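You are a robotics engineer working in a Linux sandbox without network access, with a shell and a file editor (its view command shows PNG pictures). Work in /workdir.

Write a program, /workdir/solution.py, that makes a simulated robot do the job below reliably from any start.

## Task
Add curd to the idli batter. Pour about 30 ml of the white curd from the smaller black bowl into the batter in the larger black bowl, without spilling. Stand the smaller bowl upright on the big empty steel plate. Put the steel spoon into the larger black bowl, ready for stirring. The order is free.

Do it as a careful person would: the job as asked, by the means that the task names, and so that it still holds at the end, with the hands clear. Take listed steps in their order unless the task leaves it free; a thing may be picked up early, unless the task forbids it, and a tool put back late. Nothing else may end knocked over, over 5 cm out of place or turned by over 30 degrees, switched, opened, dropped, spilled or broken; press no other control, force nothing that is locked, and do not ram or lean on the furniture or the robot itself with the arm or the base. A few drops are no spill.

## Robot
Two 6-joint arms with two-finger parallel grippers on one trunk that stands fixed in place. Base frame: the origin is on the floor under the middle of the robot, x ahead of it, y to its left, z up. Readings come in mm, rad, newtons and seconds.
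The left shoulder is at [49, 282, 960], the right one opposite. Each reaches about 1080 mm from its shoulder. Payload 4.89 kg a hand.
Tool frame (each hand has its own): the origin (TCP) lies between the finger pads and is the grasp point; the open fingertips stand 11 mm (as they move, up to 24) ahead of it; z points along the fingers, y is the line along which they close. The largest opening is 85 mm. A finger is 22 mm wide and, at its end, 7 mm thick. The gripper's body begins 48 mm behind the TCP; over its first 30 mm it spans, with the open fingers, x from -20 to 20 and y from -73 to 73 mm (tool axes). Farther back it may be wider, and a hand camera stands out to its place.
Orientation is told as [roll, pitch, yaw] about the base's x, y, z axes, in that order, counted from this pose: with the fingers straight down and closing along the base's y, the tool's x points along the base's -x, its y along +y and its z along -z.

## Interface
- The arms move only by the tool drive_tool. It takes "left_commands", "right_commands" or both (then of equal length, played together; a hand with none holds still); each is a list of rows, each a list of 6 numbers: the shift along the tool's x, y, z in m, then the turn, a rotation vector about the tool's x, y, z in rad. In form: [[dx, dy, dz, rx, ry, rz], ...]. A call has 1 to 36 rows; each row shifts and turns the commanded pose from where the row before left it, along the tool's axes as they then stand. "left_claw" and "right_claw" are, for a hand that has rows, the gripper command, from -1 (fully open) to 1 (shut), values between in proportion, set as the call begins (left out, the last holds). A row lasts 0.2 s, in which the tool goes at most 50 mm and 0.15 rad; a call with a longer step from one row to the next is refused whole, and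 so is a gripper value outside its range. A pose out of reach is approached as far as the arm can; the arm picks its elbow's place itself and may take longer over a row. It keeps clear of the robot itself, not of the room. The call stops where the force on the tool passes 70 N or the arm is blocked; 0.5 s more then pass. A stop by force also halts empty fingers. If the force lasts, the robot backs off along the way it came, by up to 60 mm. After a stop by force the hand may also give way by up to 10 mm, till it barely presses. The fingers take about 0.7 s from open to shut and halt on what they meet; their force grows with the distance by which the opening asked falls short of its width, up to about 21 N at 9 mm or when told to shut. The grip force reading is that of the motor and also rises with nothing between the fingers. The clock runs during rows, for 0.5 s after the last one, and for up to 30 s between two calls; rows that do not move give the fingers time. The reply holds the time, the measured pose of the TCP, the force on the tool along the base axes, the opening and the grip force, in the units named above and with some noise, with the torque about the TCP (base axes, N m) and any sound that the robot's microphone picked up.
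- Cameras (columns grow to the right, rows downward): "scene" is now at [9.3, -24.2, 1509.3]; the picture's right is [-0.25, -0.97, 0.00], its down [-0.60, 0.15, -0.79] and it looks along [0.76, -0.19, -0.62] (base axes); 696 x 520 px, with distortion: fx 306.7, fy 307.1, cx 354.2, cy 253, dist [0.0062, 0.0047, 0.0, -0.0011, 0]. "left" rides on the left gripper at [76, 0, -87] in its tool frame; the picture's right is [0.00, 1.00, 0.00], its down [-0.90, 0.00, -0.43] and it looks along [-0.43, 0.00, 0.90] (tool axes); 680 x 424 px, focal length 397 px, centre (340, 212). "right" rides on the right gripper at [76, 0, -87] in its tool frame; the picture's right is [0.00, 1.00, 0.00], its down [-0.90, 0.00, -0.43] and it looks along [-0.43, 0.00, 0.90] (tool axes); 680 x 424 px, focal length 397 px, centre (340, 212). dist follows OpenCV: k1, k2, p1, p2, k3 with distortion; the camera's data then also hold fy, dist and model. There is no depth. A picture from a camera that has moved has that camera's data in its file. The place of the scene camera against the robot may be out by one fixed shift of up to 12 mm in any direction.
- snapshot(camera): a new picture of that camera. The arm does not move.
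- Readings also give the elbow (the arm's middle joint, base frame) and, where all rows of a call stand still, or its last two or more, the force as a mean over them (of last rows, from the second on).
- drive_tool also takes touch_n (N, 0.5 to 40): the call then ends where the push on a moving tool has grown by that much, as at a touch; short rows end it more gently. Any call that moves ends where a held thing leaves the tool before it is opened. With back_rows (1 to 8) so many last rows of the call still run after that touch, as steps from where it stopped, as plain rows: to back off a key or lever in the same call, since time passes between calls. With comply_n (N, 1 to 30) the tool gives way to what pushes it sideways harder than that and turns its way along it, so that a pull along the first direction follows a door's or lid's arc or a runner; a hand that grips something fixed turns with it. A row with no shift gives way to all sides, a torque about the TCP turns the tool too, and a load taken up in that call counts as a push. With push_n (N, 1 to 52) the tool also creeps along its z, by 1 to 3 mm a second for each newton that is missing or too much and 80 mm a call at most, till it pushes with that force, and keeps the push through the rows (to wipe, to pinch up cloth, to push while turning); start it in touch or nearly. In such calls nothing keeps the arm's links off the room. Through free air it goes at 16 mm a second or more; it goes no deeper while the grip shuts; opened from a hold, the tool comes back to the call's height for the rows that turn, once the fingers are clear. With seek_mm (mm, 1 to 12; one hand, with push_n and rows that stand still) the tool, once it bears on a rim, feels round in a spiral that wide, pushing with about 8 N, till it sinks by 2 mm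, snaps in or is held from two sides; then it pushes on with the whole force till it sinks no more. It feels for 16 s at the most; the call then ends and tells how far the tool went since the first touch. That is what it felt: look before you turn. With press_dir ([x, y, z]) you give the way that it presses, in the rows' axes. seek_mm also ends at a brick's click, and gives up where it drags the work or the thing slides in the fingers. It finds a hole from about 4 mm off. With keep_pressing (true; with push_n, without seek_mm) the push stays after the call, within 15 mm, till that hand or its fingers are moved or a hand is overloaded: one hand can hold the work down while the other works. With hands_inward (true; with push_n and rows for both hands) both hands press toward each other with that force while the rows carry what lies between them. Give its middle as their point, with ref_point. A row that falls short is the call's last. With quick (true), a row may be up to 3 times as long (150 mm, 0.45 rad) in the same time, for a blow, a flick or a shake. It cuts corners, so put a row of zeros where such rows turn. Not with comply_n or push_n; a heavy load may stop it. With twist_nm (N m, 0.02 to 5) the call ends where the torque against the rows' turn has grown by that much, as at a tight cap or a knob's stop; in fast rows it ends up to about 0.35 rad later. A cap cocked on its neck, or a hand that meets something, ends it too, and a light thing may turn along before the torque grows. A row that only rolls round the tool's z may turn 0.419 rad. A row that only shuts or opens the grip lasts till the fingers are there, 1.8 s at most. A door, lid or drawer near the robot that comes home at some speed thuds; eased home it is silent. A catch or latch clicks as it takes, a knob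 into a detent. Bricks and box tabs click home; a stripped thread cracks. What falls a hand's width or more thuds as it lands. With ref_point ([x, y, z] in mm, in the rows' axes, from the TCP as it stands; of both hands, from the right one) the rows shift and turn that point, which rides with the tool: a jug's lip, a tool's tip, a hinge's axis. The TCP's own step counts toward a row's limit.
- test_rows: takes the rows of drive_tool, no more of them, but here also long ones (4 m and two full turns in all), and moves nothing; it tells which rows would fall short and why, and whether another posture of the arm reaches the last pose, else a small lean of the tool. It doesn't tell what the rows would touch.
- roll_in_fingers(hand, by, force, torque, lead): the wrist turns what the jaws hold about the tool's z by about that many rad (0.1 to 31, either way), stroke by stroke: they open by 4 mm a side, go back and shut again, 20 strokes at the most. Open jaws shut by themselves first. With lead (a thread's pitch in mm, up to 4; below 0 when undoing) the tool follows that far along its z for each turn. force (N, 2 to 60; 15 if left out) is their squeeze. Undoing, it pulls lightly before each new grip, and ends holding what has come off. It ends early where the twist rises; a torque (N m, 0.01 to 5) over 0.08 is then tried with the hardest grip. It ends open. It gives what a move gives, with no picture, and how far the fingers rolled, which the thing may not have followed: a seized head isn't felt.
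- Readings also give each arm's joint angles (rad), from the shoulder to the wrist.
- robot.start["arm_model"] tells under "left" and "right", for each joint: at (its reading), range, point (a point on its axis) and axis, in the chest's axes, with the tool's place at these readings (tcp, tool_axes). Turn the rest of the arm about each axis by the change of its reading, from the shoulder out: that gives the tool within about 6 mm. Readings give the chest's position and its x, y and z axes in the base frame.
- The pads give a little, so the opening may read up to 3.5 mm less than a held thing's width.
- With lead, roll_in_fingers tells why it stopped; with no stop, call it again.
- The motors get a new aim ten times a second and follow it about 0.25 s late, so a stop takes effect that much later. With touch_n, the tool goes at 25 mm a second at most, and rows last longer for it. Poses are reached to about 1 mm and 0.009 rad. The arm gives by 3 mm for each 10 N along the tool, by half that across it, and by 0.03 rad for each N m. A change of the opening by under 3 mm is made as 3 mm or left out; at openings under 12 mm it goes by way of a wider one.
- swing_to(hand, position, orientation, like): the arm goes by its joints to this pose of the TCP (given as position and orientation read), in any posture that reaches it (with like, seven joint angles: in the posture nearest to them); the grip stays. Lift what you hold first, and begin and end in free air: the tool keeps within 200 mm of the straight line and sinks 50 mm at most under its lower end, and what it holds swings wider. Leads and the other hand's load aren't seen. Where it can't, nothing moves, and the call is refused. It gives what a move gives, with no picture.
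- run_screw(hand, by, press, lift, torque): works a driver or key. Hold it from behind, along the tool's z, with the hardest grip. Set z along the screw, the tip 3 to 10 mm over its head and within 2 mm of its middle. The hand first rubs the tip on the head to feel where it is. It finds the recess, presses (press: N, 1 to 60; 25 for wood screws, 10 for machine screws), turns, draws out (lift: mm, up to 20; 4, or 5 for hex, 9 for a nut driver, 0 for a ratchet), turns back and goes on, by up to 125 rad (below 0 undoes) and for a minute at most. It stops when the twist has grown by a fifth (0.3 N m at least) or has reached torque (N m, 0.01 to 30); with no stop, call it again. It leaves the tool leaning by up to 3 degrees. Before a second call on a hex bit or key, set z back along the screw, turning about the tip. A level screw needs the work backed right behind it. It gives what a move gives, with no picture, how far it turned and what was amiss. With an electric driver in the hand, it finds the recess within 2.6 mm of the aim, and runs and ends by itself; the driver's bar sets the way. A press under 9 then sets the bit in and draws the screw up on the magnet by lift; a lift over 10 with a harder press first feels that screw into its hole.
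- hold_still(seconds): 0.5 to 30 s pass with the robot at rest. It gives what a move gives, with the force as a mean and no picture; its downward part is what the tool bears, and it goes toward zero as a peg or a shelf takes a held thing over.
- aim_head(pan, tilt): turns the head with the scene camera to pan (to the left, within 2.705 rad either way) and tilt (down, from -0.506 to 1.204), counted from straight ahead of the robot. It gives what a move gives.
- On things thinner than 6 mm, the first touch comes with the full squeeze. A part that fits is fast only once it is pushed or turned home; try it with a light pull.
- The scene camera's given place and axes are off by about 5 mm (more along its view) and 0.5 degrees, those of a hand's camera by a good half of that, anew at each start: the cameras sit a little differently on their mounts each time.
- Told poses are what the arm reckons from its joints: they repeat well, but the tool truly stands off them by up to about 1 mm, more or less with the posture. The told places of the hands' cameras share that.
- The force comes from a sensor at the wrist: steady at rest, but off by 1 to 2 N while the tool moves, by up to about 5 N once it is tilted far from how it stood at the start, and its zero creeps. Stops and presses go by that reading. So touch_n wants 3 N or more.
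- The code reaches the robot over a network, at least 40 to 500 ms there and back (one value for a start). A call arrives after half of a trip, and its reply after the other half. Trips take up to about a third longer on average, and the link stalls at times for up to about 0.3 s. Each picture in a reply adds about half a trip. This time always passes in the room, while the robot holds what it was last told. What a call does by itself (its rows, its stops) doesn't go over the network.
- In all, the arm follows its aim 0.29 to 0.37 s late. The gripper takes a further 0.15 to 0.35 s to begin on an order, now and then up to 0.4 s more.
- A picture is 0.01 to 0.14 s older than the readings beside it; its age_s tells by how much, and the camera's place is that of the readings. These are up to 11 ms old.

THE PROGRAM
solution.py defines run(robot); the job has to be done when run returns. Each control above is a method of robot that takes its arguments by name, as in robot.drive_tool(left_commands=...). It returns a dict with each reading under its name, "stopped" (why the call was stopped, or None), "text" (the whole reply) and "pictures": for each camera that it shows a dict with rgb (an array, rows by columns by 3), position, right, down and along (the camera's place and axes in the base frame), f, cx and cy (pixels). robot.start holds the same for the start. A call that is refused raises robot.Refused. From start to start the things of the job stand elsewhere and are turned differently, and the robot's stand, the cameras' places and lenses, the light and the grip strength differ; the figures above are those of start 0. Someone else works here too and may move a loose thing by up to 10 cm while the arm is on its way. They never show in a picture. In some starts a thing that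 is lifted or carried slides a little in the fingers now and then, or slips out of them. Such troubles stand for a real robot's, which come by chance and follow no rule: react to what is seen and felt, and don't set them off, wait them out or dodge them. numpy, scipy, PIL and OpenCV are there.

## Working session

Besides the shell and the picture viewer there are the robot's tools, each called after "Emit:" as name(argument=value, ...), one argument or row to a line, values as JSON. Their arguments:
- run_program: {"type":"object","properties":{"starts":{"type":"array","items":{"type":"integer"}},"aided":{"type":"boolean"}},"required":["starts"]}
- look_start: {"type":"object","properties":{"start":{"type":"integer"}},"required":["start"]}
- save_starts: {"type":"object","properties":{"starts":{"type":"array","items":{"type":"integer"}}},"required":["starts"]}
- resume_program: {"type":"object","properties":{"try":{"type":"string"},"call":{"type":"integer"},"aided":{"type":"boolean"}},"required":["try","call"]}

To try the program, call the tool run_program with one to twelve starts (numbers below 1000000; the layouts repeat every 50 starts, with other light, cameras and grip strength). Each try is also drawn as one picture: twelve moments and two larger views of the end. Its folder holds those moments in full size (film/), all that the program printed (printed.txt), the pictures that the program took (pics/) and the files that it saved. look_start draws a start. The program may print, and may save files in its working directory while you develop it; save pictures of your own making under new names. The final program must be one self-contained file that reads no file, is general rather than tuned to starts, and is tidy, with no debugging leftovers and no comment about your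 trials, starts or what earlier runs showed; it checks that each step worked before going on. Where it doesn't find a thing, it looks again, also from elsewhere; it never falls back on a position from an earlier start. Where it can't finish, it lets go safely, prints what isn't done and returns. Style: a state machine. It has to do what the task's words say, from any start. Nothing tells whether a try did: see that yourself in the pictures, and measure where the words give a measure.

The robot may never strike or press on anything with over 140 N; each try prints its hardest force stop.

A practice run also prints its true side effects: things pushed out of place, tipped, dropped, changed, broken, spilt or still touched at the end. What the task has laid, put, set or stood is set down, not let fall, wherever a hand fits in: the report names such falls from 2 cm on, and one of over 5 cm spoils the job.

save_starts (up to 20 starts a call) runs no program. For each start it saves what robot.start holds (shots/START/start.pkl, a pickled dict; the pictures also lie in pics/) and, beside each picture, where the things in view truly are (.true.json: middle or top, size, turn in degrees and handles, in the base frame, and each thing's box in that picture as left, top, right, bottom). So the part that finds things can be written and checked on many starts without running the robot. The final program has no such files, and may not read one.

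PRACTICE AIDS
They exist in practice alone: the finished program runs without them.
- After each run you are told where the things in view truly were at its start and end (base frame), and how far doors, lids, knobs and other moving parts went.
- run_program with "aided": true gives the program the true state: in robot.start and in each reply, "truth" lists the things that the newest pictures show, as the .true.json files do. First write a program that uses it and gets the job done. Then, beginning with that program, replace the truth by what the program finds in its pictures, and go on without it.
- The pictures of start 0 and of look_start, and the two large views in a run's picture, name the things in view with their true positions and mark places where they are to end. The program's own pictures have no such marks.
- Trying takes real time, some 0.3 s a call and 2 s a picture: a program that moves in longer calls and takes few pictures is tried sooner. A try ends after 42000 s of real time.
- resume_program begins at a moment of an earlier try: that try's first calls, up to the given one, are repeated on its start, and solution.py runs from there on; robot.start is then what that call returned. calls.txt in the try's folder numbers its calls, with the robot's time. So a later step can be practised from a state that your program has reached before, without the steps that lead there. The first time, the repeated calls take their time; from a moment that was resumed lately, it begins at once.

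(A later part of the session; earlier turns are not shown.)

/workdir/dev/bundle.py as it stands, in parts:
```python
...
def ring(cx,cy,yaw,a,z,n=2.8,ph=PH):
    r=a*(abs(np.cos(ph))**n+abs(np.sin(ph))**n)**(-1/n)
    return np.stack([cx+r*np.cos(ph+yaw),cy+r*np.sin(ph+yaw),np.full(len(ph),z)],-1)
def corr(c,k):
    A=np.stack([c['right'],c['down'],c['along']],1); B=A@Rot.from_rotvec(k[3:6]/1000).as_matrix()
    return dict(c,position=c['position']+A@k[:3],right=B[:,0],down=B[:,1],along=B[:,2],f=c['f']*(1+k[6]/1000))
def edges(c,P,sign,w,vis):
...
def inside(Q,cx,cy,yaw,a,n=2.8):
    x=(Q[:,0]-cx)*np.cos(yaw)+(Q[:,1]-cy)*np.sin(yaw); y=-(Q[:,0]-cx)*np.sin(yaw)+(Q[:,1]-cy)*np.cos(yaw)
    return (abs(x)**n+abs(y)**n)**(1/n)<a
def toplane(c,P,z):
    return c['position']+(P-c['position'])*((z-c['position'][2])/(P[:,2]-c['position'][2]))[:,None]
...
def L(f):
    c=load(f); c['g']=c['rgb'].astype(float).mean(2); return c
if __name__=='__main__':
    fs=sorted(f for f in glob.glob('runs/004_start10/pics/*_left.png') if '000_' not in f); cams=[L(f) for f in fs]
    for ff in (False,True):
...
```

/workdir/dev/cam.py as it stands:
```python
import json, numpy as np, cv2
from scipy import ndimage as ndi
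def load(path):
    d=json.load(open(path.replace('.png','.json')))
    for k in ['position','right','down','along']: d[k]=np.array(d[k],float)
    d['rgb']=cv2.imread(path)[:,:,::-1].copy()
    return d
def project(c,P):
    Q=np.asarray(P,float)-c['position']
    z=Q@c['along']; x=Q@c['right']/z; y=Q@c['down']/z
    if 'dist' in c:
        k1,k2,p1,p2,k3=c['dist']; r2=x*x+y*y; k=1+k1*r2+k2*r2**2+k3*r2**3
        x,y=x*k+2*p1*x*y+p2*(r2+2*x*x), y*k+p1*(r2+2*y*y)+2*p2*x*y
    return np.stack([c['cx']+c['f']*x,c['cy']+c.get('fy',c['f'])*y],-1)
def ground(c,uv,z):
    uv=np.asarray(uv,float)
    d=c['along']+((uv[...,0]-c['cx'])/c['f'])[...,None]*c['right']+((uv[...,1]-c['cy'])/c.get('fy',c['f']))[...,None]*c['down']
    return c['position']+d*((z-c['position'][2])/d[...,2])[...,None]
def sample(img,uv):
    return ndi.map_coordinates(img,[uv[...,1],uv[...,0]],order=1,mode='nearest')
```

Emit:
run_program(
  starts=[10],
  aided=true,
)

```text
start 10: the program ran to its end; ended at 108 s after 60 calls; force stops 0; side effects: none; picture: runs/008_start10/film.png
truly, at the start (base frame, mm): small black bowl middle [835.0, 233.0, 890.0], turned -86.0 degrees; large black bowl middle [696.0, 160.0, 894.0], turned 0.0 degrees; large steel plate middle [575.0, -190.0, 880.0], turned -90.0 degrees; steel spoon middle [565.0, 263.0, 872.0], turned 7.0 degrees; long spoon middle [593.0, 364.0, 880.0], turned -142.0 degrees; drink stirrer middle [598.0, 369.0, 884.0], turned 179.0 degrees; long spoon middle [593.0, 418.0, 880.0], turned 152.0 degrees; long spoon middle [598.0, 394.0, 870.0], turned -163.0 degrees; long spoon middle [592.0, 448.0, 880.0], turned 164.0 degrees; drink stirrer middle [652.0, 418.0, 898.0], turned 11.0 degrees; long spoon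 middle [641.0, 369.0, 875.0], turned -21.0 degrees; long spoon middle [642.0, 398.0, 874.0], turned -29.0 degrees; long spoon middle [602.0, 433.0, 861.0], turned -161.0 degrees; long spoon middle [647.0, 457.0, 880.0], turned 28.0 degrees; green chilli middle [705.0, -86.0, 891.0], turned 83.0 degrees; green chilli middle [712.0, -98.0, 884.0], turned 176.0 degrees
truly, at the end (base frame, mm): small black bowl middle [835.0, 231.0, 890.0], turned -87.0 degrees; large black bowl middle [696.0, 160.0, 894.0], turned 0.0 degrees; large steel plate middle [575.0, -190.0, 880.0], turned -90.0 degrees; steel spoon middle [565.0, 263.0, 872.0], turned 7.0 degrees; red bowl middle [675.0, 17.0, 888.0], turned -90.0 degrees; green chilli middle [705.0, -86.0, 891.0], turned 83.0 degrees; long spoon middle [641.0, 369.0, 875.0], turned -21.0 degrees; yellow dish middle [712.0, -88.0, 881.0], turned -90.0 degrees; clay bowl middle [862.0, 29.0, 897.0], turned -90.0 degrees; green chilli middle [726.0, -85.0, 890.0], turned -85.0 degrees; long spoon middle [593.0, 364.0, 880.0], turned -142.0 degrees; drink stirrer middle [598.0, 369.0, 884.0], turned 179.0 degrees; long spoon middle [642.0, 398.0, 874.0], turned -29.0 degrees; drink stirrer middle [652.0, 418.0, 898.0], turned 11.0 degrees; long spoon middle [598.0, 394.0, 870.0], turned -163.0 degrees; long spoon middle [593.0, 418.0, 880.0], turned 152.0 degrees
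shut 13.8 [787.4 229.8 922.4] 3.6 25.2 [0.6, 0.2, 1.2] [-0.05, 0.2, -0.02] None ([835.0, 233.0, 890.0], -86.0, 0)
over 23.7 [615.5 185.4 982.3] 3.6 24.3 [0.5, 0.5, -0.6] [-0.08, 0.18, -0.04] None ([663.0, 189.0, 950.0], -86.0, 0)
tilt 40 29.4 [ 634.7  168.  1005.5] 3.6 24.2 [-1.4, 1.5, 0.0] [-0.31, -0.16, -0.11] None ([661.0, 190.0, 959.0], -93.0, 40)
tilt 40 later 35.1 [ 634.7  168.1 1005.6] 3.6 24.6 [-1.3, 1.7, -0.2] [-0.32, -0.15, -0.1] None ([661.0, 190.0, 959.0], -93.0, 40)
tilt 46 37.0 [ 640.9  163.5 1007.1] 3.6 24.1 [-2.0, 1.2, 0.1] [-0.28, -0.26, -0.16] None ([663.0, 188.0, 960.0], -96.0, 46)
tilt 46 later 42.7 [ 641.   163.3 1007.1] 3.6 24.2 [-1.6, 1.3, 0.3] [-0.3, -0.21, -0.14] None ([663.0, 188.0, 960.0], -96.0, 46)
tilt 52 44.7 [ 645.9  158.7 1008.6] 3.6 24.4 [-3.2, 1.6, -0.3] [-0.3, -0.36, -0.27] None ([665.0, 187.0, 962.0], -99.0, 52)
tilt 52 later 50.4 [ 645.9  158.7 1008.3] 3.6 24.2 [-3.3, 1.7, -0.1] [-0.31, -0.37, -0.26] None ([665.0, 187.0, 962.0], -99.0, 52)
tilt 58 52.2 [ 650.8  153.2 1009. ] 3.6 24.2 [-2.8, 2.0, 0.7] [-0.38, -0.34, -0.21] None ([666.0, 184.0, 963.0], -103.0, 57)
tilt 58 later 57.9 [ 650.9  153.4 1008.8] 3.6 24.0 [-3.0, 1.8, 0.6] [-0.37, -0.36, -0.24] None ([666.0, 184.0, 963.0], -103.0, 57)
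back 65.1 [615.9 185.1 982.1] 3.6 24.0 [0.7, 1.0, -0.9] [-0.14, 0.17, -0.06] None ([664.0, 188.0, 949.0], -86.0, 2)
down 75.7 [786.7 229.  923.9] 3.6 24.1 [0.0, 0.1, 0.6] [-0.03, 0.04, -0.03] stopped in row 5 (left hand): the force on the tool changed by as much as was asked; the commanded pose now lies on the row's line, as far along as the tool got ([835.0, 232.0, 891.0], -86.0, 3)
```

```bash
cd /workdir; python3 - <<'E'
import sys,glob
f=sorted(glob.glob('runs/008_start10/pics/*_left.png')); r=sorted(glob.glob('runs/008_start10/pics/*_right.png'))
print([x[-12:-9] for x in f],[x[-13:-10] for x in r])
from PIL import Image
ims=[Image.open(f[i]).crop((0,0,370,340)) for i in (4,5,6,7,8,9,10,11)]+[Image.open(r[i]).crop((250,120,435,290)) for i in (4,5)]+[Image.open(f[i]).crop((155,50,525,390)) for i in (13,17)]
W=Image.new('RGB',(1480,1020))
for k,i in enumerate(ims): W.paste(i.resize((370,340),Image.BICUBIC),(370*(k%4),340*(k//4)))
W.save('m.png')
E
```

```text
['000', '009', '016', '020', '024', '026', '030', '032', '036', '038', '042', '045', '052', '059', '061', '064', '066', '069', '071', '074', '076'] ['000', '017', '021', '027', '033', '039', '046']
```

View /workdir/m.png

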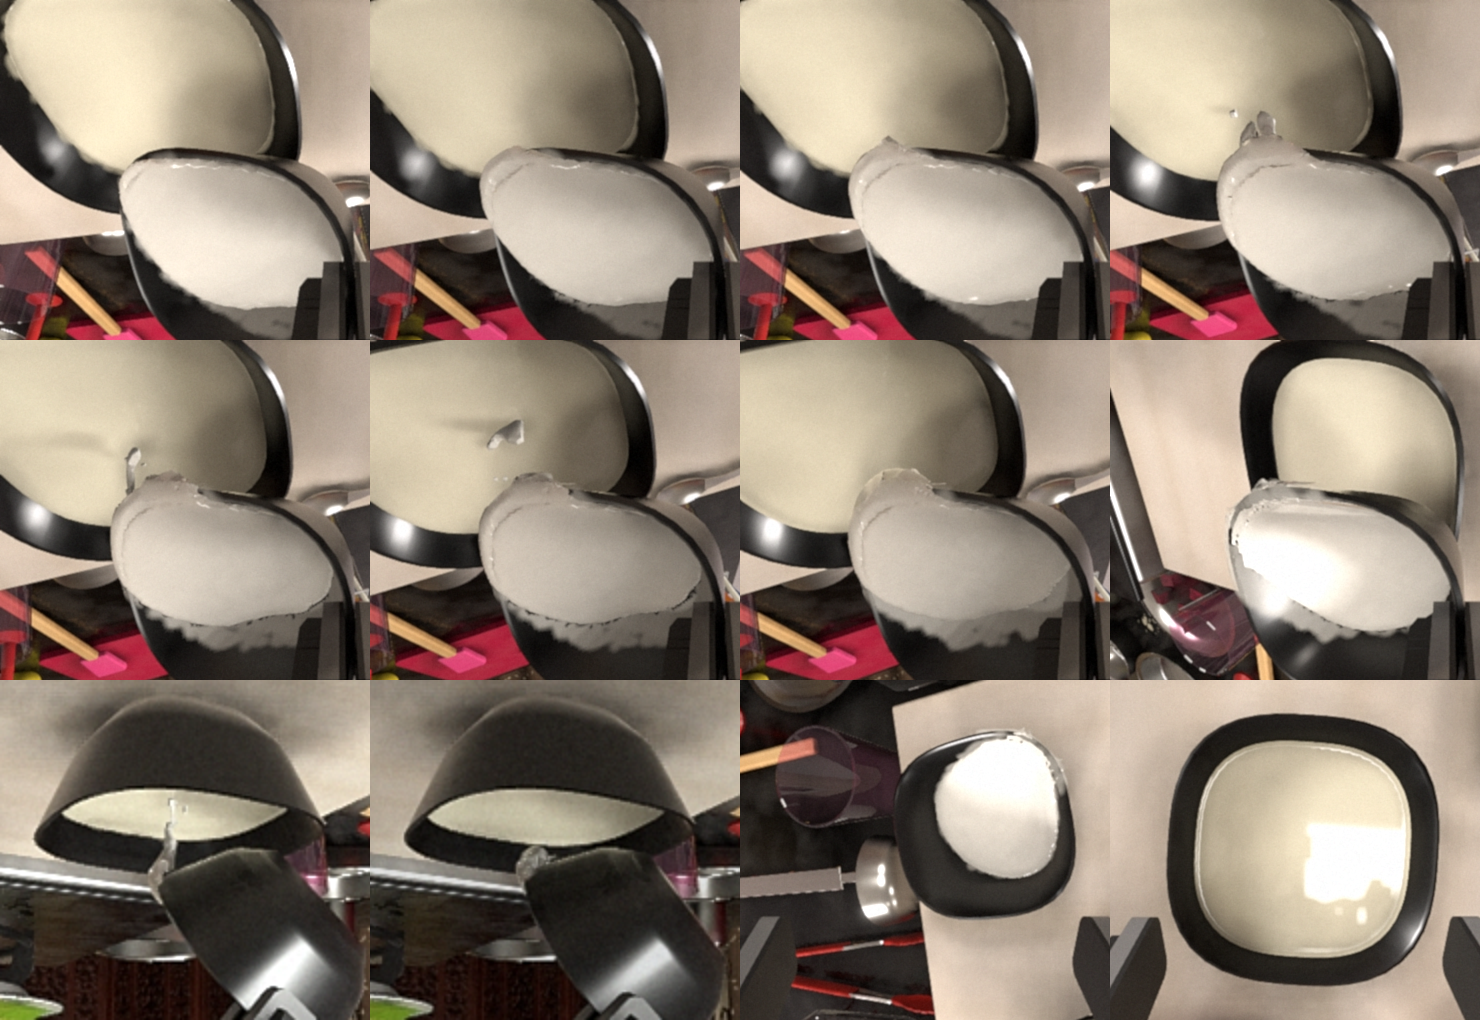

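```bash
cd /workdir; cat > dev/b2.py <<'E'
import sys,glob; sys.path.insert(0,'dev')
from bundle import *
K=np.array([-3.345,-2.383,0.642,-0.125,-0.378,2.134,0])
def level(cams,b,k=K):
    x=np.array([46.,901.])
    for w in (10,6,3,2):
        obs=[]
        for c in cams:
            cc=corr(c,k); P=ring(*b,x[0],x[1],2.78); vis=inside(toplane(cc,P,918),*b,51.5)
            obs.append((cc,*edges(cc,P,-1,w,vis)))
        s=least_squares(lambda x:np.concatenate([((project(cc,ring(*b,x[0],x[1],2.78))-uv)*n).sum(1)[ok] for cc,ok,uv,n in obs]),x,loss='cauchy',f_scale=.15*w); x=s.x
    return x,np.median(abs(s.fun))
for run in ('005','006','008'):
    fs=sorted(glob.glob(f'runs/{run}_start10/pics/*_left.png'))[-4:]
    print(run,level([L(f) for f in fs],(696.04,159.95,0.004)))
E
python3 dev/b2.py
```

```text
005 (array([ 46.18 , 901.303]), np.float64(0.25400315417571034))
006 (array([ 46.189, 901.504]), np.float64(0.16998241699034103))
008 (array([ 48.034, 904.929]), np.float64(0.15985648717971637))
```

```bash
cd /workdir; cat > dev/b3.py <<'E'
import sys,glob; sys.path.insert(0,'dev')
from bundle import *
# rim as a torus (a,z,r), edge bias in px, per-view free shift
def off(c,P,r):
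    uv=project(c,P); t=np.roll(uv,-1,0)-np.roll(uv,1,0); n=np.stack([t[:,1],-t[:,0]],1); n/=np.linalg.norm(n,axis=1)[:,None]
    if ((uv-uv.mean(0))*n).sum()<0: n=-n
    T=np.roll(P,-1,0)-np.roll(P,1,0); ray=P-c['position']; m=np.cross(T,ray); m/=np.linalg.norm(m,axis=1)[:,None]
    if ((project(c,P+m)-uv)*n).sum()<0: m=-m
    return P+r*m
def go(cams,b,gamma):
    for c in cams: c['g']=255*(c['rgb'].astype(float)/255).mean(2)**gamma
    N=len(cams); x=np.r_[b[3:],0.3,2.78,np.zeros(3*N)]
    K=np.array([-3.345,-2.383,0.642,-0.125,-0.378,2.134,0])
    def curves(x,i):
        cc=corr(cams[i],K); cc['position']=cc['position']+x[7+3*i:10+3*i]
        C=ring(*b[:3],x[0],x[1],x[6])
        return cc,[off(cc,C,x[2]),ring(*b[:3],x[3],x[4],x[6]),off(cc,C,-x[2])]
    for w in (4,3,2,2):
        obs=[]
        for i in range(N):
            cc,Ps=curves(x,i)
            v0=inside(toplane(cc,ring(*b[:3],x[0]-4.5,x[1]-10),x[1]),*b[:3],x[0]+.5)
            v1=inside(toplane(cc,Ps[1],x[1]),*b[:3],x[0]-3.5)
            v2=inside(toplane(cc,Ps[2],x[4]),*b[:3],x[3]-2.5)
            obs.append([edges(cc,P,s,w,v) for P,s,v in zip(Ps,(1,-1,-1),(v0,v1,v2))])
        def res(x):
            out=[]
            for i in range(N):
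                cc,Ps=curves(x,i)
                for P,s,(ok,uv,n) in zip(Ps,(1,-1,-1),obs[i]): out.append((((project(cc,P)-uv)*n).sum(1)-s*x[5])[ok])
            return np.r_[np.concatenate(out),x[7:]*0.5]
        s=least_squares(res,x,loss='cauchy',f_scale=.1*w,x_scale='jac',max_nfev=15); x=s.x
    print(gamma,x[:7],np.median(abs(s.fun)).round(3),x[7:].reshape(-1,3).std(0))
fs=sorted(f for f in glob.glob('runs/004_start10/pics/*_left.png') if '000_' not in f); cams=[L(f) for f in fs]
for g in (1,1.6,2.2):
    go(cams[:11],(835.0,233.1,0.07,43.5,910.5,1.4,37,896.8),g)
    go(cams[11:],(696.04,159.95,0.004,54.2,917.6,1.6,46.2,901.5),g)
E
python3 dev/b3.py
```

```text
1 [ 43.701 910.818   1.275  36.636 896.937   0.616   2.791] 0.096 [0.101 0.137 0.228]
1 [ 54.701 917.684   1.288  45.915 901.287   0.627   2.789] 0.099 [0.078 0.064 0.118]
1.6 [ 43.695 910.793   1.284  36.652 896.837   0.401   2.79 ] 0.094 [0.098 0.128 0.208]
1.6 [ 54.708 917.661   1.287  45.94  901.235   0.387   2.789] 0.095 [0.084 0.061 0.108]
2.2 [ 43.681 910.752   1.305  36.66  896.815   0.222   2.789] 0.096 [0.098 0.132 0.202]
2.2 [ 54.707 917.649   1.294  45.943 901.224   0.214   2.788] 0.1 [0.085 0.06  0.109]
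```

Emit:
save_starts(
  starts=[50,51,52,53,54,55,56,57,58,59,60,61,62,63,64,65,66,67,68,69],
)

```text
shots/50: start.pkl, pics/000_scene.true.json, pics/000_right.true.json, pics/000_left.true.json
shots/51: start.pkl, pics/000_scene.true.json, pics/000_right.true.json, pics/000_left.true.json
shots/52: start.pkl, pics/000_scene.true.json, pics/000_right.true.json, pics/000_left.true.json
shots/53: start.pkl, pics/000_scene.true.json, pics/000_right.true.json, pics/000_left.true.json
shots/54: start.pkl, pics/000_scene.true.json, pics/000_right.true.json, pics/000_left.true.json
shots/55: start.pkl, pics/000_scene.true.json, pics/000_right.true.json, pics/000_left.true.json
shots/56: start.pkl, pics/000_scene.true.json, pics/000_right.true.json, pics/000_left.true.json
shots/57: start.pkl, pics/000_scene.true.json, pics/000_right.true.json, pics/000_left.true.json
shots/58: start.pkl, pics/000_scene.true.json, pics/000_right.true.json, pics/000_left.true.json
shots/59: start.pkl, pics/000_scene.true.json, pics/000_right.true.json, pics/000_left.true.json
shots/60: start.pkl, pics/000_scene.true.json, pics/000_right.true.json, pics/000_left.true.json
shots/61: start.pkl, pics/000_scene.true.json, pics/000_right.true.json, pics/000_left.true.json
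shots/62: start.pkl, pics/000_scene.true.json, pics/000_right.true.json, pics/000_left.true.json
shots/63: start.pkl, pics/000_scene.true.json, pics/000_right.true.json, pics/000_left.true.json
shots/64: start.pkl, pics/000_scene.true.json, pics/000_right.true.json, pics/000_left.true.json
shots/65: start.pkl, pics/000_scene.true.json, pics/000_right.true.json, pics/000_left.true.json
shots/66: start.pkl, pics/000_scene.true.json, pics/000_right.true.json, pics/000_left.true.json
shots/67: start.pkl, pics/000_scene.true.json, pics/000_right.true.json, pics/000_left.true.json
shots/68: start.pkl, pics/000_scene.true.json, pics/000_right.true.json, pics/000_left.true.json
shots/69: start.pkl, pics/000_scene.true.json, pics/000_right.true.json, pics/000_left.true.json
```

```bash
cd /workdir; python3 - <<'E'
import sys; sys.path.insert(0,'dev')
from cam import *
T=[]
for f in ('017','020','022'):
    c=load(f'runs/003_start3/pics/{f}_left.png')
    a=np.radians(-88); u=np.array([np.cos(a),np.sin(a),0]); v=np.array([-np.sin(a),np.cos(a),0])
    s,t=np.meshgrid(np.arange(-80,80,.125),np.arange(-20,20,.125))
    uv=project(c,np.array([559,23,873])+s[...,None]*u+t[...,None]*v).astype(np.float32)
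    im=cv2.remap(c['rgb'],uv[...,0],uv[...,1],cv2.INTER_CUBIC)
    im[::80,::4]=(255,0,0); im[::4,::80]=(255,0,0); T.append(im)
cv2.imwrite('m.png',np.vstack(T)[:,:,::-1])
E
```

```text
(no output)
```

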